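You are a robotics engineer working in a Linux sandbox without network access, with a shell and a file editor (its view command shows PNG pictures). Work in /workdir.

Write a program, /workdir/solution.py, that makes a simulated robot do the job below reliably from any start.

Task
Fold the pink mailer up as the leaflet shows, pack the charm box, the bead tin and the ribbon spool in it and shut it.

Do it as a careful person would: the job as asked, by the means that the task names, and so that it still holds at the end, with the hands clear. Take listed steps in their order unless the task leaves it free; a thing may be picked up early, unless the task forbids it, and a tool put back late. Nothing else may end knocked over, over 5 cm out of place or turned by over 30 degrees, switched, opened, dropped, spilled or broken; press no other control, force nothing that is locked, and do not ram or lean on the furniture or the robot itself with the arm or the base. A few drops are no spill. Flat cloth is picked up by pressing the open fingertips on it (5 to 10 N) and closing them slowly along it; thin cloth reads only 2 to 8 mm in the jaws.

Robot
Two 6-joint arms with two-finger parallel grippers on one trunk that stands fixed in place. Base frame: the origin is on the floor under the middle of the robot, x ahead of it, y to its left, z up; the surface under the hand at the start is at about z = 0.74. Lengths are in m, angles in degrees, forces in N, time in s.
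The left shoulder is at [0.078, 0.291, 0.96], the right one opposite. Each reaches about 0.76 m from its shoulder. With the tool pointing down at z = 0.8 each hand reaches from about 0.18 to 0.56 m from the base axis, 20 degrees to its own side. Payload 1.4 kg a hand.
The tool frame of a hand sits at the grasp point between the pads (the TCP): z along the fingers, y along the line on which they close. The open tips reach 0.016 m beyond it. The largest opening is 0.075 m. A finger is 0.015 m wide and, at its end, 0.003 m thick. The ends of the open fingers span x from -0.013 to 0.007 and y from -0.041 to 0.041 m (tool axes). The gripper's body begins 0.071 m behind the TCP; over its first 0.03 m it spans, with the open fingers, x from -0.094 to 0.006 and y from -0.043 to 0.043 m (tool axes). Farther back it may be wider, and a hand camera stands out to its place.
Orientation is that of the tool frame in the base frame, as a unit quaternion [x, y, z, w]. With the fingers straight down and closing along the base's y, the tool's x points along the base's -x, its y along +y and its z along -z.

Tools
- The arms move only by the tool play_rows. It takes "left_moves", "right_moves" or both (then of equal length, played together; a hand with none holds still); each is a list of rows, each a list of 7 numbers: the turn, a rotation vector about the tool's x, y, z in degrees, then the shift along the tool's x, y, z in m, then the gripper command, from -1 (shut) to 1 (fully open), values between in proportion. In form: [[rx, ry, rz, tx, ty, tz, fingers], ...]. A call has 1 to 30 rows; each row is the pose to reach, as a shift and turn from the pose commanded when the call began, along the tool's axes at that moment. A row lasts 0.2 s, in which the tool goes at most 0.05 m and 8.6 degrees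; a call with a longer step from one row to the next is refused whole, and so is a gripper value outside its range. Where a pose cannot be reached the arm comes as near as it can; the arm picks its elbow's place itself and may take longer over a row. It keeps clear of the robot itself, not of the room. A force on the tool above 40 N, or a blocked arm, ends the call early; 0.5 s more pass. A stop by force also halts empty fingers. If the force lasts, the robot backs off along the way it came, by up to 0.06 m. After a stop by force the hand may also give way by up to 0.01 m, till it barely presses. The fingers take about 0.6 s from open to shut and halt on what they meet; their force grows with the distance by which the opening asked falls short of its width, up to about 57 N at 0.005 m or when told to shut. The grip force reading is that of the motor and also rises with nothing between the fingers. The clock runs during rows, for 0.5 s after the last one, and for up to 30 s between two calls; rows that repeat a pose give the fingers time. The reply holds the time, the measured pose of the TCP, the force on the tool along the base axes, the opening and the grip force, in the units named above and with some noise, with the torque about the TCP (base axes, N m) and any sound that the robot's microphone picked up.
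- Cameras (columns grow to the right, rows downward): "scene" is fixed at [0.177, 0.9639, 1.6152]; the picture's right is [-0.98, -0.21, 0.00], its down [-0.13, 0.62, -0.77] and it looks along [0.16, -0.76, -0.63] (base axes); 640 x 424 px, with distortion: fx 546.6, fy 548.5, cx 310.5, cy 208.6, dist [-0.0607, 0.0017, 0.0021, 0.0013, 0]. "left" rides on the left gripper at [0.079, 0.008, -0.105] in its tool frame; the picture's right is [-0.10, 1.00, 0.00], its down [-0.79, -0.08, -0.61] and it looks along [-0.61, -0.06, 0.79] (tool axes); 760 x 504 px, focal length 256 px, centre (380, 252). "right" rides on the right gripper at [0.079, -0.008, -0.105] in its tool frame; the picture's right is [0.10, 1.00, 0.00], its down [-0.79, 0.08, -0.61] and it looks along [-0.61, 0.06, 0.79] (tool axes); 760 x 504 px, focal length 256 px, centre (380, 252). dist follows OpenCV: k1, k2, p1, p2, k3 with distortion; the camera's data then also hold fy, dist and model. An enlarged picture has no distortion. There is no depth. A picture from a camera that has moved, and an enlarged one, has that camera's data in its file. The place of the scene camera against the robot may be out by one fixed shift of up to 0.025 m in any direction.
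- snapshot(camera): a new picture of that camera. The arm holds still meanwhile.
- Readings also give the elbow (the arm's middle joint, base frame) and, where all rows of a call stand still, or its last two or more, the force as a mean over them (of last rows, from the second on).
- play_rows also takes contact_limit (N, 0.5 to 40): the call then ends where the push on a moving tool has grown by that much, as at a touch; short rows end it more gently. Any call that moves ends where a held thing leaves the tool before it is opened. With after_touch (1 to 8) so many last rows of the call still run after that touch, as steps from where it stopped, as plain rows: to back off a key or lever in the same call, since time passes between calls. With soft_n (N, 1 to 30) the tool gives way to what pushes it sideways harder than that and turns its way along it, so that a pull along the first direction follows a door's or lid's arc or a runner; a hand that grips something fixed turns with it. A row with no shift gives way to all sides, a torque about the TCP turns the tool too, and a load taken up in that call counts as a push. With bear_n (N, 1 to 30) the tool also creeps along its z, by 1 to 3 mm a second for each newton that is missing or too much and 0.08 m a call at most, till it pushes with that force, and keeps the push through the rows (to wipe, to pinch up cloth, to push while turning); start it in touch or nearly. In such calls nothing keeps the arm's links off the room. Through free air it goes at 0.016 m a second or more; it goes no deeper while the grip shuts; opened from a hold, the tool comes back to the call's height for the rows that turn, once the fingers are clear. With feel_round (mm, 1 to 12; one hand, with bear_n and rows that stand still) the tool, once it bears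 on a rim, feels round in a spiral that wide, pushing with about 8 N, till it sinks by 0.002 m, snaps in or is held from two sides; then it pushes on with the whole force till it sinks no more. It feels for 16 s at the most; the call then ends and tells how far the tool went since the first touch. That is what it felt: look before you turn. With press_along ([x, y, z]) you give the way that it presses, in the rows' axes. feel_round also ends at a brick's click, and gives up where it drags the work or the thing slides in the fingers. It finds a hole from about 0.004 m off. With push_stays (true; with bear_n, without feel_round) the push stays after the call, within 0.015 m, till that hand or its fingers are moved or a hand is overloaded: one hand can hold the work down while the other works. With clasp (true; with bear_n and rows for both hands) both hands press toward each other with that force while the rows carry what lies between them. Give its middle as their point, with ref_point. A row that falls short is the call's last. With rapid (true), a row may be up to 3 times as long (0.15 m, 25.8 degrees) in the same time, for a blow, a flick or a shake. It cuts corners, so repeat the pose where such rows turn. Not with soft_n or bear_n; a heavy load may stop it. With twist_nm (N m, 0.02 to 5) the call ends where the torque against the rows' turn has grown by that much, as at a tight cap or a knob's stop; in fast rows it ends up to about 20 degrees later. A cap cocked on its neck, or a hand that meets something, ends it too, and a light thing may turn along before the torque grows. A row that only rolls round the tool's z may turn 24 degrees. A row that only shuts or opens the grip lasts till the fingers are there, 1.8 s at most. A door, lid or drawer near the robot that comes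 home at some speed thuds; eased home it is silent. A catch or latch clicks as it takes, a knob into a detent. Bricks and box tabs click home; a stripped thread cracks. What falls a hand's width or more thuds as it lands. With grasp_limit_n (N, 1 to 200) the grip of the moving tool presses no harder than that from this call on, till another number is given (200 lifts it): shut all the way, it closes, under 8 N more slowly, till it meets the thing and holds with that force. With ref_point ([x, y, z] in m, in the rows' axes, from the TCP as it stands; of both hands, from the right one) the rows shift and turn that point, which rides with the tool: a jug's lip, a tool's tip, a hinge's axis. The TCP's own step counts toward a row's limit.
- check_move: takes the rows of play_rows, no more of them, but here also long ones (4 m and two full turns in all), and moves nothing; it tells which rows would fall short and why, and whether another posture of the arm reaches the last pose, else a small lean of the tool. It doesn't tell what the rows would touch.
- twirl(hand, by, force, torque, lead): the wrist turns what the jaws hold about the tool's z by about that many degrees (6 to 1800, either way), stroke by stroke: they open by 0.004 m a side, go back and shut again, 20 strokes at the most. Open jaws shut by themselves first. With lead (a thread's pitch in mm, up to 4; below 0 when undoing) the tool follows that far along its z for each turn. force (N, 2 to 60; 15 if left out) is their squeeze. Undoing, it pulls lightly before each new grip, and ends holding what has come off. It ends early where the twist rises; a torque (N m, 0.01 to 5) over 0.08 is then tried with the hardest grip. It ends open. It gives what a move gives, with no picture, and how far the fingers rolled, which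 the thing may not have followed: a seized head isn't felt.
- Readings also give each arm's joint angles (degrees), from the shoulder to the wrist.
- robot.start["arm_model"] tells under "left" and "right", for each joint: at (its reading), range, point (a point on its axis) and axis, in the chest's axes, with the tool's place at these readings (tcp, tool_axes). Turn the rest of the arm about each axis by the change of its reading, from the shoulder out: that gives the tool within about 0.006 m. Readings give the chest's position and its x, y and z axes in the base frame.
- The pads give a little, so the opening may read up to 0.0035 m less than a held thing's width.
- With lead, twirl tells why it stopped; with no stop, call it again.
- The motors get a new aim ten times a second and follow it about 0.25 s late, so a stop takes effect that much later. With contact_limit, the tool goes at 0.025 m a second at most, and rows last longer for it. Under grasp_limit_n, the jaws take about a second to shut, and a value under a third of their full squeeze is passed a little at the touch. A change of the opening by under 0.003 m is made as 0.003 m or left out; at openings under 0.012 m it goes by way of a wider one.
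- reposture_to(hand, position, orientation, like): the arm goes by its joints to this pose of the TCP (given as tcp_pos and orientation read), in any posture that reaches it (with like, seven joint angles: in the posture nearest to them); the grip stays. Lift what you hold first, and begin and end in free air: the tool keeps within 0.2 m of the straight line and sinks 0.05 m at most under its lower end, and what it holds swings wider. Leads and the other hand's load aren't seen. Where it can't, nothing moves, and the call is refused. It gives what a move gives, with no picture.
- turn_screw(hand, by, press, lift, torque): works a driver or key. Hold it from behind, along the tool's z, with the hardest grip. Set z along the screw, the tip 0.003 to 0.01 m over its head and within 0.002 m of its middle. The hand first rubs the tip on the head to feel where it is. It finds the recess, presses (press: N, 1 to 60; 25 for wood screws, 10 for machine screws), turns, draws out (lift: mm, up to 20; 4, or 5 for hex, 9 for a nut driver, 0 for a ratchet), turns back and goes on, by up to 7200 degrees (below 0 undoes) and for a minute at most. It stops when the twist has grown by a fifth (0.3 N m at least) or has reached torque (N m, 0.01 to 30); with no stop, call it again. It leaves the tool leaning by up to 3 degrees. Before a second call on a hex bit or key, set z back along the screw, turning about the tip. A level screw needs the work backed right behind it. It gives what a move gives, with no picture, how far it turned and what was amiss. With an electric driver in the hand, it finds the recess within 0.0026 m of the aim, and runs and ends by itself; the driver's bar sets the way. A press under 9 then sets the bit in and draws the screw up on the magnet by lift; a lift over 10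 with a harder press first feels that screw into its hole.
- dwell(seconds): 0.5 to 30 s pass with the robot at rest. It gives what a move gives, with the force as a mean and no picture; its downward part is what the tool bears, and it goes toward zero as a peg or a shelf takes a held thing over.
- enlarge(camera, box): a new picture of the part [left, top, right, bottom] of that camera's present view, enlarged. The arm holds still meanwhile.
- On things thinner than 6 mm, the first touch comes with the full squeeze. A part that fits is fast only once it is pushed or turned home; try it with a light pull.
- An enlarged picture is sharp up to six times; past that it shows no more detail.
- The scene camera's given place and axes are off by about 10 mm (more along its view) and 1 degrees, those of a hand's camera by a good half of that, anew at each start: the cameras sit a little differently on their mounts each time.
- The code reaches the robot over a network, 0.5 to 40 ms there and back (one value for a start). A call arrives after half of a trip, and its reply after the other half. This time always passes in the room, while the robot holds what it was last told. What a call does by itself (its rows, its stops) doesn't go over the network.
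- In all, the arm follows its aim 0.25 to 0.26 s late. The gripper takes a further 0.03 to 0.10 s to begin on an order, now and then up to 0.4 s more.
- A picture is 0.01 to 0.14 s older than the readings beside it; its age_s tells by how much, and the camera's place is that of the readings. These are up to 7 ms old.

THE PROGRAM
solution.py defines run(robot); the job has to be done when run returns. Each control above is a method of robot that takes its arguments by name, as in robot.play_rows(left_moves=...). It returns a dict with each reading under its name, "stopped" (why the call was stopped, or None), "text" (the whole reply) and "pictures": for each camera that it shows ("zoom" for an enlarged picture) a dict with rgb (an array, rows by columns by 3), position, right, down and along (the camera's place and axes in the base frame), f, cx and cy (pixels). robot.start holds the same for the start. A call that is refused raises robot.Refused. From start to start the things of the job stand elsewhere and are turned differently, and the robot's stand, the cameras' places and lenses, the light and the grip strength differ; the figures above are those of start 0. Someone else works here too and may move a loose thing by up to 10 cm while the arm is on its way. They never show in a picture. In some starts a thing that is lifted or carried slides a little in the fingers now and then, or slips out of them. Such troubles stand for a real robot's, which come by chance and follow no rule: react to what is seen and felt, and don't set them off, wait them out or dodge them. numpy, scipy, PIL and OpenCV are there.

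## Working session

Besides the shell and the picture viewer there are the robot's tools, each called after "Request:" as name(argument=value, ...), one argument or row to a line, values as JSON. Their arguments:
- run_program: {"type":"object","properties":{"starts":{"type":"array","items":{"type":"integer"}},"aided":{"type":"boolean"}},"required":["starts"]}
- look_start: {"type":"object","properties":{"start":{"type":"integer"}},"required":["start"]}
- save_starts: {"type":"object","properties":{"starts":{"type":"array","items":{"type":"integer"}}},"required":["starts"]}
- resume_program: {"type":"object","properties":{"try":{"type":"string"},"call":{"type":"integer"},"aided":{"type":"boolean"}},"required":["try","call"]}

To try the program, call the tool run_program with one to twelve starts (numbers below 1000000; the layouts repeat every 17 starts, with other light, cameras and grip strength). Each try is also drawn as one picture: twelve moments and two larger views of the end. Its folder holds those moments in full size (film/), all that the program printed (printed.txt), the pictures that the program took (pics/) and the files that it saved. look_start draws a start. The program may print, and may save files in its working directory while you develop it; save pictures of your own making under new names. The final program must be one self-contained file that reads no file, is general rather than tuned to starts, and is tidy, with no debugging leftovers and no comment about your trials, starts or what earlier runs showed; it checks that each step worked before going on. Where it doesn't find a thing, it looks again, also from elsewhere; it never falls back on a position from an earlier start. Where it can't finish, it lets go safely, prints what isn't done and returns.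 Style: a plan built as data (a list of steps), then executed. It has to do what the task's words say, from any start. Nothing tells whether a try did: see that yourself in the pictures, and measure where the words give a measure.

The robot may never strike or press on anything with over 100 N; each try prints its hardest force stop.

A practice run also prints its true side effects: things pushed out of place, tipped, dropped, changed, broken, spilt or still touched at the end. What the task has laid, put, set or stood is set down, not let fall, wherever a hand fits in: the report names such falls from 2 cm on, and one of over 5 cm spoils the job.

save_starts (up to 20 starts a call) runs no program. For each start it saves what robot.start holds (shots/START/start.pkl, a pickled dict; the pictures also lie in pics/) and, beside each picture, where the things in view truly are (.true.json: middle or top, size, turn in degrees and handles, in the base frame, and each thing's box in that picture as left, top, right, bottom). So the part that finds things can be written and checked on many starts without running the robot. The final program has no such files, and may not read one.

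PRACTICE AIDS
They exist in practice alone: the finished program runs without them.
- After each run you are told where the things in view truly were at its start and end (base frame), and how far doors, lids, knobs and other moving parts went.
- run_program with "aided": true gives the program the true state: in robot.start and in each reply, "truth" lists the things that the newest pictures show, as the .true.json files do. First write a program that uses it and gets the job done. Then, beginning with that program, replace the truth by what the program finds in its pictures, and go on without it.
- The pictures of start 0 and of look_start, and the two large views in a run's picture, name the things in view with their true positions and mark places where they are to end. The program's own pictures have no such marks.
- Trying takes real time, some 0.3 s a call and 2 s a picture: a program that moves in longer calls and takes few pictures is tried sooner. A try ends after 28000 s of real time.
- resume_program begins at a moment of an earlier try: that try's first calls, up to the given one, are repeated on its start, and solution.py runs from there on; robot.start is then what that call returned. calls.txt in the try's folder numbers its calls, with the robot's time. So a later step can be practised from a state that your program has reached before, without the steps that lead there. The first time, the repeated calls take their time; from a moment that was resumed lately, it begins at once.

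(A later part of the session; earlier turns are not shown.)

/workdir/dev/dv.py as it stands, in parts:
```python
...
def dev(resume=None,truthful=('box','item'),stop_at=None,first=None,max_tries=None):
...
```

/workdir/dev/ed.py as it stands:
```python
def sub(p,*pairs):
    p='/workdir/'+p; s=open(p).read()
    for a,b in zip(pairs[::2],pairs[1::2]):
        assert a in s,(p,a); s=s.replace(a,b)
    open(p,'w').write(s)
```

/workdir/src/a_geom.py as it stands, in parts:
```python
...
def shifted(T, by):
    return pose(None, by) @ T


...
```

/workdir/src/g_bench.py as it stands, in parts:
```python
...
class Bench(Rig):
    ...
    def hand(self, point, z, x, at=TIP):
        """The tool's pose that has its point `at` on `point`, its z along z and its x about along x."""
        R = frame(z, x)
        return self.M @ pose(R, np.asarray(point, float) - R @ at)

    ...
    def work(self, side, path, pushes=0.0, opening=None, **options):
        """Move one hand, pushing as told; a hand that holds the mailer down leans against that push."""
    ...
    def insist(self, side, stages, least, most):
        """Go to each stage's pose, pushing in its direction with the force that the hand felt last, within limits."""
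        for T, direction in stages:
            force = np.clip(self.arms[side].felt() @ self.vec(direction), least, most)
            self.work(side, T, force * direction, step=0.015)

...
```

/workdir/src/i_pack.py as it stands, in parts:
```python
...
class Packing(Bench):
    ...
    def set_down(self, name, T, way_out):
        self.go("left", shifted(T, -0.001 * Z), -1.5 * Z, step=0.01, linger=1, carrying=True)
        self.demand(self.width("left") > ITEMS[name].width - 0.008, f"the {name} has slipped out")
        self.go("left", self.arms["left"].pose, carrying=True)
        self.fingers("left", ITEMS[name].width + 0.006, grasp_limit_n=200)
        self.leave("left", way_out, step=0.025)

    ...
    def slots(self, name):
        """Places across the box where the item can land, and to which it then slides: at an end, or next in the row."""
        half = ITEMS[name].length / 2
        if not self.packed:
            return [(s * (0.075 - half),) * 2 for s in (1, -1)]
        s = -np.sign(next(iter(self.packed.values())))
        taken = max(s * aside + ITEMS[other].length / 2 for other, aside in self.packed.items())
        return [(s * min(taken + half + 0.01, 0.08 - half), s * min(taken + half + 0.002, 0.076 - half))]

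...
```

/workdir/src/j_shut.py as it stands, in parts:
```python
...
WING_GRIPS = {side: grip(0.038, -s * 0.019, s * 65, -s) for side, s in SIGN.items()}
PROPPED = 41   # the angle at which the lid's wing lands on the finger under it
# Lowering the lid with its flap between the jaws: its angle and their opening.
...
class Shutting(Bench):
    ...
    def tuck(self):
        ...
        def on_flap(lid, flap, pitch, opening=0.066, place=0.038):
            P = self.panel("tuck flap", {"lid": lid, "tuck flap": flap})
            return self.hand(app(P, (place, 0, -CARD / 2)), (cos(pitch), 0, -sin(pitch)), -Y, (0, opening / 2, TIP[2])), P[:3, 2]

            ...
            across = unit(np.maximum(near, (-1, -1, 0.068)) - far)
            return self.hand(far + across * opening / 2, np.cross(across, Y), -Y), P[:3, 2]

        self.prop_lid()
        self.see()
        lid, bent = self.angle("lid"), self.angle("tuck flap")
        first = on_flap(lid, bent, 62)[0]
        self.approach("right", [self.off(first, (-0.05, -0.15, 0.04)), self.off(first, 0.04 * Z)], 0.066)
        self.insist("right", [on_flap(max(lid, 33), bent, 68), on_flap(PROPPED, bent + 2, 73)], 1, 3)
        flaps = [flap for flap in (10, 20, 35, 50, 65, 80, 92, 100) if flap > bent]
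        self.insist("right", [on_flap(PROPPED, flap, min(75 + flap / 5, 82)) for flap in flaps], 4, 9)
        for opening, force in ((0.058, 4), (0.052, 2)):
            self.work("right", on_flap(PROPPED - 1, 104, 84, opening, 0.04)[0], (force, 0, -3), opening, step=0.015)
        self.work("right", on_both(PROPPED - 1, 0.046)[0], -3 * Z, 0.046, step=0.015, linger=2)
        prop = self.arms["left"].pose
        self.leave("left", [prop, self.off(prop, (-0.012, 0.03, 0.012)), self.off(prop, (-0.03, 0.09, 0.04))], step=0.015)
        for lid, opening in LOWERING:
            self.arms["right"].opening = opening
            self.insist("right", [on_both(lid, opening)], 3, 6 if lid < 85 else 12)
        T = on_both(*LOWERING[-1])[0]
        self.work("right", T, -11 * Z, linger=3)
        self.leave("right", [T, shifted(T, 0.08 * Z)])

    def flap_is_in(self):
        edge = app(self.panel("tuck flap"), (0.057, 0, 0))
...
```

Request:
resume_program(
  try="081_start3",
  call=757,
  aided=true,
)

```text
start 3: the program ran to its end; ended at 792 s after 96 calls; force stops 0; side effects: none; picture: runs/082_start3/film.png
truly, at the start (base frame, m): pink mailer middle [0.344, -0.135, 0.741], turned -83.0 degrees; charm box middle [0.335, 0.172, 0.752], turned -99.0 degrees; pink mailer inside top [0.348, -0.134, 0.743], turned -83.0 degrees; bead tin middle [0.422, 0.152, 0.752], turned -113.0 degrees; ribbon spool middle [0.51, 0.132, 0.752], turned -88.0 degrees; pink mailer front wall middle [0.255, -0.146, 0.741], turned to 0.0 degrees (shut 90.0, open 0.0); order tray middle [0.422, 0.152, 0.744], turned -103.0 degrees; pink mailer left outer wall middle [0.329, -0.01, 0.741], turned to -0.0 degrees (shut 90.0, open 0.0); pink mailer left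 front ear middle [0.242, -0.03, 0.741], turned to -0.0 degrees (shut 90.0, open 0.0); pink mailer back wall middle [0.434, -0.123, 0.741], turned to -0.0 degrees (shut 90.0, open 0.0); pink mailer left inner wall middle [0.321, 0.058, 0.741], turned to 0.0 degrees (shut 90.0, open 0.0); pink mailer right outer wall middle [0.36, -0.259, 0.741], turned to -0.0 degrees (shut 90.0, open 0.0); pink mailer right front ear middle [0.27, -0.261, 0.741], turned to -0.0 degrees (shut 90.0, open 0.0); pink mailer left wall top middle [0.325, 0.024, 0.741], turned to 0.0 degrees (shut 90.0, open 0.0); pink mailer left back ear middle [0.419, -0.008, 0.741], turned to 0.0 degrees (shut 90.0, open 0.0); pink mailer right back ear middle [0.447, -0.239, 0.741], turned to 0.0 degrees (shut 90.0, open 0.0)
truly, at the end (base frame, m): pink mailer middle [0.477, -0.09, 0.741], turned -101.0 degrees; pink mailer left wall top middle [0.494, -0.002, 0.804], turned to 93.7 degrees (shut 90.0, open 0.0); pink mailer right wall top middle [0.459, -0.179, 0.805], turned to 81.4 degrees (shut 90.0, open 0.0); pink mailer left lid wing middle [0.49, -0.008, 0.791], turned to 87.9 degrees (shut 90.0, open 0.0); pink mailer lid middle [0.478, -0.09, 0.814], turned to 80.1 degrees (shut 90.0, open 0.0); pink mailer right lid wing middle [0.458, -0.17, 0.791], turned to 88.8 degrees (shut 90.0, open 0.0); pink mailer left front ear middle [0.462, 0.005, 0.772], turned to 89.5 degrees (shut 90.0, open 0.0); pink mailer tuck flap middle [0.422, -0.079, 0.795], turned to 97.8 degrees (shut 90.0, open 0.0); pink mailer left outer wall middle [0.495, 0.002, 0.773], turned to 89.6 degrees (shut 90.0, open 0.0); pink mailer left inner wall middle [0.493, -0.005, 0.773], turned to 86.7 degrees (shut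 90.0, open 0.0); pink mailer right outer wall middle [0.458, -0.182, 0.773], turned to 89.6 degrees (shut 90.0, open 0.0); pink mailer right inner wall middle [0.46, -0.175, 0.775], turned to 97.9 degrees (shut 90.0, open 0.0); pink mailer front wall middle [0.418, -0.079, 0.773], turned to 89.5 degrees (shut 90.0, open 0.0); pink mailer back wall middle [0.534, -0.101, 0.773], turned to 90.4 degrees (shut 90.0, open 0.0); order tray middle [0.422, 0.152, 0.744], turned -103.0 degrees
truly, parts that move: pink mailer front wall turns from 90 (shut) to 0 (open) degrees: 0 at the start, 0 to 89.5 on the way, 89.5 at the end; pink mailer left outer wall turns from 90 (shut) to 0 (open) degrees: -0 at the start, -0 to 89.7 on the way, 89.6 at the end; pink mailer left front ear turns from 90 (shut) to 0 (open) degrees: -0 at the start, -0 to 89.5 on the way, 89.5 at the end; pink mailer back wall turns from 90 (shut) to 0 (open) degrees: -0 at the start, -0 to 91.2 on the way, 90.4 at the end; pink mailer left inner wall turns from 90 (shut) to 0 (open) degrees: 0 at the start, 0 to 98.4 on the way, 86.7 at the end; pink mailer right outer wall turns from 90 (shut) to 0 (open) degrees: -0 at the start, -0 to 90.2 on the way, 89.6 at the end; pink mailer right front ear turns from 90 (shut) to 0 (open) degrees: -0 at the start, -0 to -0 on the way, -0 at the end; pink mailer left wall top turns from 90 (shut) to 0 (open) degrees: 0 at the start, 0 to 94.8 on the way, 93.7 at the end
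Not done: press the lid home, and the steps after it.
```

```bash
cd /workdir; cut -c1-210 runs/082_start3/log.txt | grep -v -E "work_through|take:|look_for" | tail -n +7
```

```text
  seen (0.474,-0.096,-12.1) FW=90 LOW=90 LFE=90 BW=91 LIW=96 ROW=90 RFE=90 LWT=85 LBE=90 RBE=90 RIW=98 RWT=81 RLW=84 LID=27 LLW=85
771 tuck:74          r[18 0 251] e[-1 0 1] f[0.1 -0.1 -0.1] w65.8 |0,0,0 t0 
773 tuck:75          r[-13 2 207] e[19 -2 -5] f[3.5 -0.2 -3.1] w66.1 |0,0,0 t0 BW=88 LIW=94 RLW=87 LID=39 LLW=87 TF=6
775 tuck:75          r[-26 1 192] e[15 -1 -7] f[3.1 -0.2 -4.2] w65.8 |0,0,0 t0 LWT=86 LID=45
777 tuck:77          r[-34 2 179] e[20 -2 0] f[1.1 -0.4 -4.1] w65.8 |0,0,0 t0 LIW=86 LWT=94 TF=16
779 tuck:77          r[-36 2 174] e[19 -2 -1] f[1.7 -0.3 -5.3] w65.8 |0,0,0 t0 TF=22
781 tuck:77          r[-41 2 157] e[20 -2 6] f[1.9 -0.5 -3.6] w65.8 |0,0,0 t0 TF=38
783 tuck:77          r[-40 1 149] e[18 -1 4] f[3.5 -0.2 -4.3] w66.1 |0,0,0 t0 TF=46
785 tuck:77          r[-39 1 133] e[17 -1 10] f[3.8 -0.4 -2] w66.1 |0,0,0 t0 TF=63
787 tuck:77          r[-34 1 127] e[16 -1 6] f[4.5 -0.3 -2] w66.1 |0,0,0 t0 TF=70
789 tuck:77          r[-23 1 122] e[11 -1 5] f[4.5 -0.2 -1.2] w66.1 |1,0,0 t0 TF=84
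791 tuck:77          r[-16 1 118] e[7 -1 5] f[3.9 -0.2 -0.1] w66.1 |1,0,0 t0 LID=43 TF=95
793 tuck:79          r[-9 1 116] e[-2 -1 4] f[3.3 -0.1 -1.7] w58.2 |1,0,0 t0 LID=40 TF=108
795 tuck:79          r[-9 1 116] e[-5 -1 4] f[1.2 -0.3 -1.6] w53.2 |0,0,0 t0 TF=112
797 tuck:80          r[-10 1 113] e[0 -2 2] f[0.1 -0.4 -2.1] w44.5 |0,0,0 t0 BW=90 LID=42 TF=120
799 tuck:82          l[-61 155 98] e[0 1 1] f[0.5 -0.4 0.2] w0.0 |0,0,0 t0 
801 tuck:85          r[-20 1 104] e[4 -1 3] f[-1.1 -0.4 -2] w44.5 |-1,-0,0 t0 LID=48
803 tuck:85          r[-25 0 95] e[4 0 2] f[-0.6 -0.2 -2.4] w44.5 |-1,-0,0 t0 LID=55
805 tuck:85          r[-28 0 87] e[4 0 2] f[-0.2 -0.1 -2.5] w44.5 |-1,-0,0 t0 LID=61
807 tuck:85          r[-30 -1 79] e[4 1 2] f[-0.1 0.1 -2.1] w44.5 |-1,-0,0 t0 LID=67 LLW=88
809 tuck:85          r[-33 1 78] e[3 -1 -2] f[-0.3 -0.2 -3.7] w44.5 |-2,-0,0 t0 TF=117
811 tuck:85          r[-38 0 70] e[4 -1 2] f[-0.2 -0.4 -4.5] w49.8 |-1,-1,0 t0 RLW=89 LID=75 TF=101
813 tuck:85          r[-42 1 68] e[2 -1 1] f[-0.4 -0.1 -4.8] w56.0 |-1,-1,0 t0 LID=79 TF=99
815 tuck:85          r[-44 1 71] e[0 -1 -4] f[-0.3 -0 -7] w61.9 |-1,-1,0 t0 
817 tuck:85          r[-42 2 78] e[-2 -2 -9] f[-0.4 -0.1 -10.3] w61.6 |-1,-1,0 t0 
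819 tuck:87          r[-42 2 78] e[-2 -2 -8] f[-0.5 -0.1 -14] w61.6 |-1,-1,0 t0 
820 tuck:88          r[-42 2 78] e[-2 -2 -8] f[-0.5 -0.1 -14] w61.6 |-1,-1,0 t0 
Trouble in the step 'tuck the flap in': right hand would fall short: row 5 (row 5: joint 4 at its end (1 is at the shoulder); short by 0.009 m and 1.0 degrees; no clear posture reaches the last pose from here; 
  seen (0.472,-0.097,-12.1) FW=90 LOW=90 LFE=90 BW=91 LIW=86 ROW=90 RFE=90 LWT=94 LBE=90 RBE=90 RIW=98 RWT=81 RLW=89 LID=80 LLW=89 TF=98
== press the lid home #1 call 832 t=776
834 press_lid:99     r[-35 -1 115] e[-1 1 2] f[0.2 0.1 0.1] w0.0 l[-277 376 216] e[0 1 -2] f[0 0.1 -1.9] w0.0 |-0,-0,0 t0 
837 press_lid:100    r[-39 -4 82] e[3 4 -1] f[1.3 0.9 -4.1] w0.0 |0,-0,-0 t0 
839 press_lid:100    r[-39 -4 81] e[3 4 -4] f[1.4 1.1 -7.2] w0.0 |0,-0,-0 t0 
841 press_lid:100    r[-40 -4 80] e[2 4 -12] f[1.8 1.5 -12.9] w0.0 |0,-0,-0 t0 
843 press_lid:100    r[-40 -4 78] e[3 4 -15] f[2.5 2 -19.7] w0.0 |0,-0,-0 t0 
845 press_lid:100    r[-39 -5 78] e[2 5 -17] f[2.6 2.3 -20.3] w0.0 |0,-0,-0 t0 
847 press_lid:101    r[-40 -5 78] e[3 4 -17] f[2.7 2.2 -20.4] w0.0 |0,-0,-0 t0 
849 press_lid:102    r[-37 -2 123] e[0 2 1] f[-0.1 0.2 0.1] w0.0 |0,-0,-0 t0 
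  seen (0.472,-0.097,-12.1) FW=90 LOW=90 LFE=90 BW=91 LIW=87 ROW=90 RFE=90 LWT=94 LBE=90 RBE=90 RIW=98 RWT=81 RLW=89 LID=80 LLW=88 TF=98
Not done: press the lid home, and the steps after it.
```

```bash
cd /workdir; export OMP_NUM_THREADS=1; python3 - <<'E'
import sys; sys.path.insert(0,'dev')
from ed import sub
sub('src/j_shut.py','''        self.insist("right", [on_flap(max(lid, 33), bent, 68), on_flap(PROPPED, bent + 2, 73)], 1, 3)
''','''        self.work("right", on_flap(lid - 3, bent, 68, place=0.036)[0], step=0.02)
        self.insist("right", [on_flap(lid + 3, bent, 70), on_flap(PROPPED, bent + 2, 73)], 0.5, 3)
''','shifted(T, 0.08 * Z)])\n\n    def flap','self.hand((-0.045, 0, 0.12), (0.35, 0, -1), -Y)])\n\n    def flap','PROPPED = 41 ','PROPPED = 42 ')
sub('src/i_pack.py','self.go("left", shifted(T, -0.001 * Z), -1.5 * Z, step=0.01','self.go("left", T, -0.4 * Z, step=0.01','s * (0.075 - half)','s * (0.072 - half)','0.076 - half','0.075 - half')
E
cat > solution.py <<'E'
import sys; sys.path.insert(0,'/workdir/dev')
from dv import *
run=dev(max_tries=2)
E
```

```text
(no output)
```

Request:
run_program(
  starts=[4,14,8],
  aided=true,
)

```text
start 4: the program ran to its end; ended at 162 s after 189 calls; force stops 0; side effects: none; picture: runs/083_start4/film.png
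truly, at the start (base frame, m): pink mailer middle [0.441, -0.286, 0.741], turned -119.0 degrees; charm box middle [0.458, 0.046, 0.752], turned -83.0 degrees; pink mailer inside top [0.444, -0.288, 0.743], turned -119.0 degrees; bead tin middle [0.548, 0.051, 0.752], turned -97.0 degrees; ribbon spool middle [0.638, 0.056, 0.752], turned -72.0 degrees; pink mailer front wall middle [0.362, -0.242, 0.741], turned to 0.0 degrees (shut 90.0, open 0.0); pink mailer right front ear middle [0.307, -0.345, 0.741], turned to -0.0 degrees (shut 90.0, open 0.0); pink mailer left front ear middle [0.419, -0.141, 0.741], turned to -0.0 degrees (shut 90.0, open 0.0); pink mailer right outer wall middle [0.381, -0.395, 0.741], turned to -0.0 degrees (shut 90.0, open 0.0); pink mailer left outer wall middle [0.501, -0.176, 0.741], turned to -0.0 degrees (shut 90.0, open 0.0); pink mailer right wall top middle [0.364, -0.426, 0.741], turned to 0.0 degrees (shut 90.0, open 0.0); pink mailer left wall top middle [0.518, -0.146, 0.741], turned to 0.0 degrees (shut 90.0, open 0.0); pink mailer right inner wall middle [0.348, -0.456, 0.741], turned to 0.0 degrees (shut 90.0, open 0.0); pink mailer back wall middle [0.52, -0.329, 0.741], turned to -0.0 degrees (shut 90.0, open 0.0); pink mailer right back ear middle [0.463, -0.431, 0.741], turned to 0.0 degrees (shut 90.0, open 0.0); pink mailer left inner wall middle [0.534, -0.116, 0.741], turned to 0.0 degrees (shut 90.0, open 0.0)
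truly, at the end (base frame, m): pink mailer middle [0.379, -0.245, 0.742], turned -116.0 degrees; charm box middle [0.458, 0.046, 0.752], turned -83.0 degrees; pink mailer inside top [0.382, -0.246, 0.743], turned -116.0 degrees; bead tin middle [0.548, 0.051, 0.752], turned -97.0 degrees; ribbon spool middle [0.638, 0.056, 0.752], turned -72.0 degrees; pink mailer right inner wall middle [0.294, -0.42, 0.742], turned to -0.0 degrees (shut 90.0, open 0.0); pink mailer right wall top middle [0.309, -0.389, 0.742], turned to 0.0 degrees (shut 90.0, open 0.0); pink mailer right outer wall middle [0.324, -0.357, 0.742], turned to 0.0 degrees (shut 90.0, open 0.0); pink mailer right back ear middle [0.409, -0.388, 0.742], turned to 0.0 degrees (shut 90.0, open 0.0); pink mailer right front ear middle [0.248, -0.311, 0.742], turned to 0.0 degrees (shut 90.0, open 0.0); pink mailer left front ear middle [0.349, -0.101, 0.742], turned to 0.0 degrees (shut 90.0, open 0.0); pink mailer right lid wing middle [0.495, -0.418, 0.742], turned to 0.0 degrees (shut 90.0, open 0.0); pink mailer front wall middle [0.297, -0.206, 0.742], turned to -0.0 degrees (shut 90.0, open 0.0); pink mailer left outer wall middle [0.433, -0.132, 0.742], turned to 0.0 degrees (shut 90.0, open 0.0); pink mailer left wall top middle [0.448, -0.101, 0.742], turned to -0.0 degrees (shut 90.0, open 0.0); pink mailer back wall middle [0.46, -0.284, 0.742], turned to -0.0 degrees (shut 90.0, open 0.0)
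truly, parts that move: pink mailer front wall turns from 90 (shut) to 0 (open) degrees: 0 at the start, 0 to 0 on the way, -0 at the end; pink mailer right front ear turns from 90 (shut) to 0 (open) degrees: -0 at the start, -0 to -0 on the way, 0 at the end; pink mailer left front ear turns from 90 (shut) to 0 (open) degrees: -0 at the start, -0 to -0 on the way, 0 at the end; pink mailer right outer wall turns from 90 (shut) to 0 (open) degrees: -0 at the start, -0 to -0 on the way, 0 at the end; pink mailer left outer wall turns from 90 (shut) to 0 (open) degrees: -0 at the start, -0 to -0 on the way, 0 at the end; pink mailer right wall top turns from 90 (shut) to 0 (open) degrees: 0 at the start, 0 to 0 on the way, 0 at the end; pink mailer left wall top turns from 90 (shut) to 0 (open) degrees: 0 at the start, 0 to 0 on the way, -0 at the end; pink mailer right inner wall turns from 90 (shut) to 0 (open) degrees: 0 at the start, 0 to 0 on the way, -0 at the end
Not done: pry the front of the blank up, and the steps after it.

start 14: the program ran to its end; ended at 822 s after 892 calls; force stops 1, the hardest at 40 N; side effects: none; picture: runs/083_start14/film.png
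truly, at the start (base frame, m): pink mailer middle [0.275, -0.115, 0.741], turned -127.0 degrees; charm box middle [0.271, 0.158, 0.752], turned -84.0 degrees; pink mailer inside top [0.279, -0.117, 0.743], turned -127.0 degrees; bead tin middle [0.36, 0.162, 0.752], turned -98.0 degrees; ribbon spool middle [0.45, 0.165, 0.752], turned -73.0 degrees; pink mailer back wall middle [0.348, -0.169, 0.741], turned to -0.0 degrees (shut 90.0, open 0.0); pink mailer left outer wall middle [0.35, -0.015, 0.741], turned to -0.0 degrees (shut 90.0, open 0.0); pink mailer left back ear middle [0.416, -0.075, 0.741], turned to 0.0 degrees (shut 90.0, open 0.0); pink mailer front wall middle [0.203, -0.061, 0.741], turned to 0.0 degrees (shut 90.0, open 0.0); pink mailer left wall top middle [0.371, 0.013, 0.741], turned to 0.0 degrees (shut 90.0, open 0.0); pink mailer left front ear middle [0.273, 0.031, 0.741], turned to -0.0 degrees (shut 90.0, open 0.0); pink mailer right outer wall middle [0.201, -0.216, 0.741], turned to -0.0 degrees (shut 90.0, open 0.0); pink mailer right back ear middle [0.278, -0.262, 0.741], turned to 0.0 degrees (shut 90.0, open 0.0); pink mailer lid middle [0.42, -0.222, 0.741], turned to -0.0 degrees (shut 90.0, open 0.0); pink mailer left inner wall middle [0.391, 0.041, 0.741], turned to 0.0 degrees (shut 90.0, open 0.0); pink mailer left lid wing middle [0.483, -0.138, 0.741], turned to 0.0 degrees (shut 90.0, open 0.0)
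truly, at the end (base frame, m): pink mailer middle [0.465, -0.099, 0.741], turned -103.0 degrees; bead tin middle [0.465, -0.081, 0.752], turned 160.0 degrees; ribbon spool middle [0.455, -0.128, 0.751], turned -180.0 degrees; pink mailer right wall top middle [0.445, -0.187, 0.805], turned to 77.3 degrees (shut 90.0, open 0.0); pink mailer right lid wing middle [0.445, -0.175, 0.791], turned to 97.0 degrees (shut 90.0, open 0.0); pink mailer right outer wall middle [0.445, -0.19, 0.773], turned to 89.1 degrees (shut 90.0, open 0.0); pink mailer right inner wall middle [0.447, -0.178, 0.776], turned to 92.3 degrees (shut 90.0, open 0.0); pink mailer right front ear middle [0.412, -0.179, 0.773], turned to 89.5 degrees (shut 90.0, open 0.0); pink mailer left wall top middle [0.485, -0.011, 0.804], turned to 94.8 degrees (shut 90.0, open 0.0); pink mailer lid middle [0.467, -0.099, 0.814], turned to 80.2 degrees (shut 90.0, open 0.0); pink mailer left lid wing middle [0.481, -0.017, 0.791], turned to 88.0 degrees (shut 90.0, open 0.0); pink mailer tuck flap middle [0.411, -0.086, 0.796], turned to 96.9 degrees (shut 90.0, open 0.0); pink mailer left front ear middle [0.452, -0.003, 0.773], turned to 89.5 degrees (shut 90.0, open 0.0); pink mailer left outer wall middle [0.486, -0.007, 0.773], turned to 89.6 degrees (shut 90.0, open 0.0); pink mailer left inner wall middle [0.484, -0.014, 0.773], turned to 85.4 degrees (shut 90.0, open 0.0); pink mailer front wall middle [0.407, -0.085, 0.773], turned to 88.1 degrees (shut 90.0, open 0.0)
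truly, parts that move: pink mailer back wall turns from 90 (shut) to 0 (open) degrees: -0 at the start, -0 to 144.1 on the way, 91.2 at the end; pink mailer left outer wall turns from 90 (shut) to 0 (open) degrees: -0 at the start, -0 to 90.7 on the way, 89.6 at the end; pink mailer left back ear turns from 90 (shut) to 0 (open) degrees: 0 at the start, -17.9 to 172 on the way, 89.5 at the end; pink mailer front wall turns from 90 (shut) to 0 (open) degrees: 0 at the start, -1.2 to 146.2 on the way, 88.1 at the end; pink mailer left wall top turns from 90 (shut) to 0 (open) degrees: 0 at the start, 0 to 98.8 on the way, 94.8 at the end; pink mailer left front ear turns from 90 (shut) to 0 (open) degrees: -0 at the start, -22.9 to 167.3 on the way, 89.5 at the end; pink mailer right outer wall turns from 90 (shut) to 0 (open) degrees: -0 at the start, -0 to 90.7 on the way, 89.1 at the end; pink mailer right back ear turns from 90 (shut) to 0 (open) degrees: 0 at the start, -17.9 to 172 on the way, 89.5 at the end
Not done: press the lid home, and the steps after it.

start 8: the program ran to its end; ended at 835 s after 868 calls; force stops 0; side effects: none; picture: runs/083_start8/film.png
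truly, at the start (base frame, m): pink mailer middle [0.428, -0.105, 0.741], turned -65.0 degrees; charm box middle [0.355, 0.253, 0.752], turned -90.0 degrees; pink mailer inside top [0.432, -0.103, 0.743], turned -65.0 degrees; bead tin middle [0.445, 0.246, 0.752], turned -104.0 degrees; ribbon spool middle [0.535, 0.24, 0.752], turned -79.0 degrees; pink mailer left front ear middle [0.298, -0.038, 0.741], turned to -0.0 degrees (shut 90.0, open 0.0); pink mailer front wall middle [0.347, -0.144, 0.741], turned to 0.0 degrees (shut 90.0, open 0.0); pink mailer left outer wall middle [0.375, 0.008, 0.741], turned to -0.0 degrees (shut 90.0, open 0.0); pink mailer left wall top middle [0.36, 0.039, 0.741], turned to 0.0 degrees (shut 90.0, open 0.0); pink mailer left inner wall middle [0.346, 0.07, 0.741], turned to 0.0 degrees (shut 90.0, open 0.0); order tray middle [0.445, 0.246, 0.744], turned -94.0 degrees; pink mailer left back ear middle [0.46, 0.038, 0.741], turned to 0.0 degrees (shut 90.0, open 0.0); pink mailer right front ear middle [0.397, -0.248, 0.741], turned to -0.0 degrees (shut 90.0, open 0.0); pink mailer back wall middle [0.511, -0.066, 0.741], turned to -0.0 degrees (shut 90.0, open 0.0); pink mailer right outer wall middle [0.482, -0.218, 0.741], turned to -0.0 degrees (shut 90.0, open 0.0); pink mailer right wall top middle [0.497, -0.25, 0.741], turned to 0.0 degrees (shut 90.0, open 0.0)
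truly, at the end (base frame, m): pink mailer middle [0.461, -0.089, 0.741], turned -101.0 degrees; pink mailer right wall top middle [0.444, -0.178, 0.805], turned to 80.7 degrees (shut 90.0, open 0.0); pink mailer right lid wing middle [0.446, -0.17, 0.779], turned to 89.0 degrees (shut 90.0, open 0.0); pink mailer right outer wall middle [0.444, -0.181, 0.773], turned to 89.6 degrees (shut 90.0, open 0.0); pink mailer right inner wall middle [0.445, -0.174, 0.775], turned to 98.6 degrees (shut 90.0, open 0.0); pink mailer left wall top middle [0.477, -0.001, 0.804], turned to 93.9 degrees (shut 90.0, open 0.0); pink mailer lid middle [0.461, -0.089, 0.802], turned to 91.2 degrees (shut 90.0, open 0.0); pink mailer left lid wing middle [0.476, -0.008, 0.779], turned to 89.0 degrees (shut 90.0, open 0.0); pink mailer left outer wall middle [0.478, 0.003, 0.773], turned to 89.6 degrees (shut 90.0, open 0.0); pink mailer left inner wall middle [0.477, -0.004, 0.773], turned to 85.5 degrees (shut 90.0, open 0.0); pink mailer front wall middle [0.402, -0.079, 0.773], turned to 89.3 degrees (shut 90.0, open 0.0); pink mailer tuck flap middle [0.405, -0.079, 0.772], turned to 88.4 degrees (shut 90.0, open 0.0); pink mailer back wall middle [0.518, -0.1, 0.773], turned to 91.1 degrees (shut 90.0, open 0.0); order tray middle [0.445, 0.246, 0.744], turned -94.0 degrees; heart block middle [0.56, -0.485, 0.756], turned -82.0 degrees; letter v block middle [0.625, -0.485, 0.756], turned -89.0 degrees
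truly, parts that move: pink mailer left front ear turns from 90 (shut) to 0 (open) degrees: -0 at the start, -22.9 to 168.9 on the way, 89.5 at the end; pink mailer front wall turns from 90 (shut) to 0 (open) degrees: 0 at the start, 0 to 146.2 on the way, 89.3 at the end; pink mailer left outer wall turns from 90 (shut) to 0 (open) degrees: -0 at the start, -0.1 to 90.7 on the way, 89.6 at the end; pink mailer left wall top turns from 90 (shut) to 0 (open) degrees: 0 at the start, -0.1 to 99 on the way, 93.9 at the end; pink mailer left inner wall turns from 90 (shut) to 0 (open) degrees: 0 at the start, 0 to 110.2 on the way, 85.5 at the end; pink mailer left back ear turns from 90 (shut) to 0 (open) degrees: 0 at the start, -22.8 to 172 on the way, 89.5 at the end; pink mailer right front ear turns from 90 (shut) to 0 (open) degrees: -0 at the start, -22.9 to 172 on the way, 89.5 at the end; pink mailer back wall turns from 90 (shut) to 0 (open) degrees: -0 at the start, -0.1 to 146.1 on the way, 91.1 at the end
The mailer is folded, packed and shut.
```

```bash
cd /workdir; for d in $(ls -d runs/* | tail -3); do echo "#### $d"; grep -E "^==|Trouble|seen|CRASH|tray|calib|!|Not done" $d/log.txt | grep -v "left the tool" | cut -c1-170; done
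```

```text
#### runs/083_start14
== find the mailer #1 call 0 t=0
calibrated (0.283,-0.113,-36.7) true (0.276,-0.115,-36.5)
100 find_tray:21     l[-115 279 265] e[2 0 1] f[-0.1 -0 1.3] w60.0 |0,-0,-0 t0 
tray (0.370,0.165,0.0) (0.360,0.162,-177.8)
  seen (0.283,-0.113,-36.7) 
== slide the blank between the hands #1 call 106 t=88
    ! 113 stopped in row 2 (left hand): the force on the tool passed its limit at 40 N (the readings are from after the stop); the commanded pose is now the measured one
Trouble in the step 'slide the blank between the hands': stopped in row 2 (left hand): the force on the tool passed its limit at 40 N (the readings are from after the sto
  seen (0.283,-0.113,-36.7) 
== slide the blank between the hands #2 call 125 t=103
  seen (0.368,-0.180,-30.4) 
== pry the front of the blank up #1 call 140 t=120
  seen (0.370,-0.179,-31.3) BW=14 TIP=14
== start the back crease #1 call 171 t=149
  seen (0.365,-0.184,-28.3) BW=50 TIP=50
== fold the front wall up #1 call 197 t=182
  seen (0.376,-0.122,-65.2) BW=46 FW=85 LFE=-10 RFE=-10
== fold the back wall up #1 call 221 t=216
  seen (0.376,-0.122,-65.3) BW=46 FW=80 LFE=-10 RFE=-10
    ! 241 the left forearm leant on something, up to 6 N
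  seen (0.376,-0.121,-65.2) BW=80 LBE=-6 FW=80 LFE=-10 RBE=-6 LID=-20 RFE=-10
== turn the mailer square to the robot #1 call 260 t=264
  seen (0.377,-0.192,-9.7) BW=70 LBE=-6 FW=80 LFE=-10 RBE=-6 LID=-22 RFE=-10
== fold the right ears in #1 call 279 t=282
  seen (0.378,-0.193,-9.3) BW=70 LBE=-6 FW=83 LFE=-10 RBE=-6 LID=-22 RFE=-10
  seen (0.378,-0.193,-9.3) BW=62 LBE=-6 FW=83 LFE=-10 RBE=101 LID=-22 RFE=-10
  seen (0.379,-0.192,-9.0) BW=62 LBE=-6 FW=84 LFE=-10 RBE=101 LID=-22 RFE=101
== fold the left ears in #1 call 326 t=350
  seen (0.356,-0.193,-3.1) BW=63 LBE=-6 FW=83 LFE=-10 RBE=101 LID=-23 RFE=101
  seen (0.356,-0.194,-3.1) BW=63 LBE=101 FW=83 LFE=-10 RBE=101 LID=-23 RFE=101
  seen (0.356,-0.196,-3.7) BW=64 LBE=101 FW=83 LFE=98 RBE=101 LID=-23 RFE=101
== stand both walls upright #1 call 373 t=408
  seen (0.356,-0.194,-4.0) BW=64 LBE=101 FW=92 LFE=98 RBE=101 LID=-23 RFE=99
  seen (0.362,-0.196,4.3) BW=80 LBE=101 FW=87 LFE=98 RBE=101 LID=-19 RFE=98
== roll the right side wall over and lock it #1 call 408 t=441
  seen (0.365,-0.197,5.6) BW=92 LBE=101 FW=87 LFE=98 RBE=101 LID=-20 RFE=98
  seen (0.366,-0.196,5.4) BW=91 LBE=101 FW=87 LFE=98 ROW=90 RBE=90 LID=-19 RIW=110 RWT=69 RFE=90
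== roll the left side wall over and lock it #1 call 493 t=505
  seen (0.367,-0.196,5.0) BW=91 LBE=101 FW=87 LFE=98 ROW=90 RBE=90 LID=-19 RIW=110 RWT=70 RFE=90
    ! 560 heard: click, click
  seen (0.364,-0.187,-2.6) BW=91 LOW=90 LBE=90 FW=88 LWT=80 LFE=90 ROW=90 RBE=90 LID=-19 LIW=99 RIW=109 RWT=70 RFE=90
== bring the box to the tray #1 call 576 t=567
  seen (0.332,-0.038,-12.3) BW=90 LOW=90 LBE=90 FW=88 LWT=80 LFE=90 ROW=90 RBE=90 LID=-19 LIW=99 RIW=109 RWT=70 RFE=90
== pack the charm box #1 call 599 t=586
  seen (0.332,-0.038,-12.3) BW=90 LOW=90 LBE=90 FW=88 LWT=80 LFE=90 ROW=90 RBE=90 LID=-19 LIW=99 RIW=109 RWT=70 RFE=90
== pack the bead tin #1 call 633 t=613
Trouble in the step 'pack the bead tin': left hand would fall short: row 3, 4, 5 (row 3: the arm would meet the robot's body; short by 0.01 m and 0.0 degrees; no clear po
  seen (0.332,-0.038,-12.3) BW=90 LOW=90 LBE=90 FW=88 LWT=80 LFE=90 ROW=90 RBE=90 LID=-19 LIW=99 RIW=109 RWT=70 RFE=90
== pack the bead tin #2 call 656 t=628
  seen (0.332,-0.038,-12.3) BW=90 LOW=90 LBE=90 FW=88 LWT=80 LFE=90 ROW=90 RBE=90 LID=-19 LIW=99 RIW=109 RWT=70 RFE=90
== pack the ribbon spool #1 call 690 t=656
  seen (0.332,-0.038,-12.3) BW=90 LOW=90 LBE=90 FW=88 LWT=80 LFE=90 ROW=90 RBE=90 LID=-19 LIW=99 RIW=109 RWT=70 RFE=90
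== fold the lid's wings in #1 call 724 t=684
  seen (0.332,-0.079,13.5) BW=90 LOW=90 LBE=90 FW=88 LWT=80 LFE=90 ROW=87 RBE=90 LID=-19 LIW=99 RIW=81 RWT=68 RFE=90
  seen (0.333,-0.079,14.0) BW=90 LOW=90 LBE=90 FW=88 LWT=80 LFE=90 ROW=87 RBE=90 LIW=99 RIW=81 RWT=68 RFE=90
  seen (0.472,-0.096,-11.7) BW=90 LOW=90 LBE=90 FW=88 LWT=80 LFE=90 ROW=87 RBE=89 LID=23 LIW=99 LLW=82 RLW=79 RIW=79 RWT=69 RFE=90
== tuck the flap in #1 call 780 t=741
  seen (0.473,-0.098,-12.0) BW=91 LOW=90 LBE=90 FW=88 LWT=84 LFE=90 ROW=87 RBE=89 LID=23 LIW=96 LLW=82 RLW=79 RIW=78 RWT=69 RFE=90
  seen (0.473,-0.098,-12.9) BW=91 LOW=90 LBE=90 FW=88 LWT=95 LFE=90 ROW=89 RBE=90 LID=79 LIW=85 LLW=88 RLW=98 RIW=92 RWT=76 TF=98 RFE=90
== press the lid home #1 call 850 t=790
  seen (0.473,-0.098,-12.8) BW=91 LOW=90 LBE=90 FW=88 LWT=95 LFE=90 ROW=89 RBE=90 LID=80 LIW=85 LLW=88 RLW=97 RIW=92 RWT=77 TF=97 RFE=90
== press the lid home #2 call 871 t=806
  seen (0.473,-0.098,-12.8) BW=91 LOW=90 LBE=90 FW=88 LWT=95 LFE=90 ROW=89 RBE=90 LID=80 LIW=85 LLW=88 RLW=97 RIW=92 RWT=77 TF=97 RFE=90
Not done: press the lid home, and the steps after it.
#### runs/083_start4
== find the mailer #1 call 0 t=0
calibrated (0.435,-0.285,-28.8) true (0.441,-0.286,-28.7)
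100 find_tray:21     l[-288 366 273] e[1 0 2] f[-0.2 0.1 1.8] w60.0 |-0,-0,0 t0 
tray (0.550,0.050,3.0) (0.548,0.051,-176.8)
  seen (0.435,-0.285,-28.8) 
== slide the blank between the hands #1 call 106 t=88
  seen (0.373,-0.244,-25.8) 
== pry the front of the blank up #1 call 121 t=104
Trouble in the step 'pry the front of the blank up': left hand would fall short: row 11, 12 (row 11: the arm would meet the other arm; short by 0.008 m and 1.0 degrees; n
  seen (0.373,-0.244,-25.6) 
== pry the front of the blank up #2 call 155 t=133
Trouble in the step 'pry the front of the blank up': left hand would fall short: row 11, 12 (row 11: the arm would meet the other arm; short by 0.006 m and 1.0 degrees; n
  seen (0.373,-0.244,-25.7) 
Not done: pry the front of the blank up, and the steps after it.
#### runs/083_start8
== find the mailer #1 call 0 t=0
calibrated (0.437,-0.112,24.5) true (0.428,-0.105,25.3)
100 find_tray:21     l[63 284 224] e[-1 0 2] f[-0.1 0.1 1.1] w60.0 |-0,-1,-0 t0 
tray (0.460,0.235,-3.0) (0.445,0.246,175.9)
  seen (0.437,-0.112,24.3) 
== slide the blank between the hands #1 call 106 t=88
  seen (0.447,-0.169,4.7) 
== slide the blank between the hands #2 call 121 t=105
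  seen (0.415,-0.207,-16.8) 
== slide the blank between the hands #3 call 136 t=122
  seen (0.407,-0.205,-19.0) 
== slide the blank between the hands #4 call 151 t=137
  seen (0.399,-0.204,-21.0) 
== slide the blank between the hands #5 call 166 t=151
  seen (0.389,-0.200,-23.6) 
== pry the front of the blank up #1 call 181 t=166
  seen (0.392,-0.198,-25.1) BW=15 TIP=16
== start the back crease #1 call 212 t=195
  seen (0.392,-0.198,-25.2) BW=48 TIP=49
== fold the front wall up #1 call 238 t=228
  seen (0.377,-0.123,-65.6) LFE=-10 FW=85 RFE=-10 BW=45
== fold the back wall up #1 call 262 t=263
  seen (0.376,-0.123,-65.8) LFE=-10 FW=80 RFE=-10 BW=45
  seen (0.377,-0.122,-65.8) LFE=-10 FW=80 LBE=-9 RFE=-10 BW=81 RBE=-9 LID=-21
== turn the mailer square to the robot #1 call 301 t=311
  seen (0.372,-0.195,-9.1) LFE=-10 FW=80 LBE=-9 RFE=-10 BW=74 RBE=-9 LID=-23
== fold the right ears in #1 call 320 t=328
  seen (0.374,-0.195,-8.8) LFE=-10 FW=83 LBE=-9 RFE=-10 BW=74 RBE=-9 LID=-23
  seen (0.374,-0.195,-8.8) LFE=-10 FW=83 LBE=-9 RFE=-10 BW=64 RBE=96 LID=-23
  seen (0.377,-0.195,-8.0) LFE=-10 FW=83 LBE=-9 RFE=101 BW=64 RBE=96 LID=-23
== fold the left ears in #1 call 367 t=397
  seen (0.352,-0.193,-3.3) LFE=-10 FW=84 LBE=-9 RFE=100 BW=64 RBE=96 LID=-23
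  seen (0.351,-0.194,-3.3) LFE=-10 FW=84 LBE=101 RFE=100 BW=63 RBE=96 LID=-23
  seen (0.352,-0.194,-3.3) LFE=99 FW=84 LBE=101 RFE=100 BW=63 RBE=96 LID=-23
== stand both walls upright #1 call 414 t=456
  seen (0.350,-0.193,-3.8) LFE=99 FW=92 LBE=101 RFE=100 BW=64 RBE=96 LID=-23
  seen (0.360,-0.194,4.1) LFE=99 FW=87 LBE=101 RFE=98 BW=81 RBE=96 LID=-20
== roll the right side wall over and lock it #1 call 449 t=489
  seen (0.362,-0.196,6.1) LFE=99 FW=87 LBE=101 RFE=98 BW=90 RBE=96 LID=-18
    ! 512 heard: click, click
  seen (0.362,-0.193,5.3) LFE=99 FW=88 LBE=101 RFE=90 BW=91 ROW=90 RWT=80 RIW=99 RBE=90 LID=-19
== roll the left side wall over and lock it #1 call 528 t=547
  seen (0.362,-0.195,5.4) LFE=99 FW=88 LBE=101 RFE=90 BW=90 ROW=90 RWT=81 RIW=100 RBE=90 LID=-20
    ! 601 heard: click, click
  seen (0.367,-0.186,-2.6) LFE=90 FW=89 LOW=90 LWT=80 LIW=99 LBE=90 RFE=90 BW=90 ROW=90 RWT=81 RIW=98 RBE=90 LID=-20
== bring the box to the tray #1 call 617 t=614
  seen (0.339,-0.041,-12.0) LFE=90 FW=89 LOW=90 LWT=80 LIW=99 LBE=90 RFE=90 BW=90 ROW=90 RWT=81 RIW=99 RBE=90 LID=-20
== pack the charm box #1 call 640 t=632
  seen (0.339,-0.041,-12.0) LFE=90 FW=89 LOW=90 LWT=80 LIW=99 LBE=90 RFE=90 BW=90 ROW=90 RWT=81 RIW=99 RBE=90 LID=-20
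== pack the bead tin #1 call 674 t=664
  seen (0.339,-0.041,-12.0) LFE=90 FW=89 LOW=90 LWT=80 LIW=99 LBE=90 RFE=90 BW=90 ROW=90 RWT=81 RIW=99 RBE=90 LID=-20
== pack the ribbon spool #1 call 708 t=696
  seen (0.339,-0.041,-12.0) LFE=90 FW=89 LOW=90 LWT=80 LIW=99 LBE=90 RFE=90 BW=90 ROW=90 RWT=81 RIW=99 RBE=90 LID=-20
== fold the lid's wings in #1 call 742 t=728
  seen (0.334,-0.078,13.4) LFE=90 FW=89 LOW=90 LWT=80 LIW=99 LBE=90 RFE=90 BW=90 ROW=90 RWT=81 RIW=99 RBE=90 LID=-20
  seen (0.335,-0.078,13.4) LFE=90 FW=89 LOW=90 LWT=80 LIW=99 LBE=90 RFE=90 BW=91 ROW=90 RWT=81 RIW=99 RBE=90
  seen (0.467,-0.094,-10.4) LFE=90 FW=89 LOW=90 LWT=80 LIW=99 LBE=90 RFE=90 BW=91 ROW=90 RWT=81 RIW=99 RBE=90 RLW=84 LID=27 LLW=85 TF=-3
== tuck the flap in #1 call 798 t=786
  seen (0.469,-0.096,-11.2) LFE=90 FW=90 LOW=90 LWT=86 LIW=94 LBE=90 RFE=90 BW=91 ROW=90 RWT=81 RIW=99 RBE=90 RLW=84 LID=27 LLW=84 TF=-3
  seen (0.470,-0.097,-11.3) LFE=90 FW=89 LOW=90 LWT=94 LIW=86 LBE=90 RFE=90 BW=91 ROW=90 RWT=81 RIW=99 RBE=90 RLW=89 LID=91 LLW=89 TF=88
```

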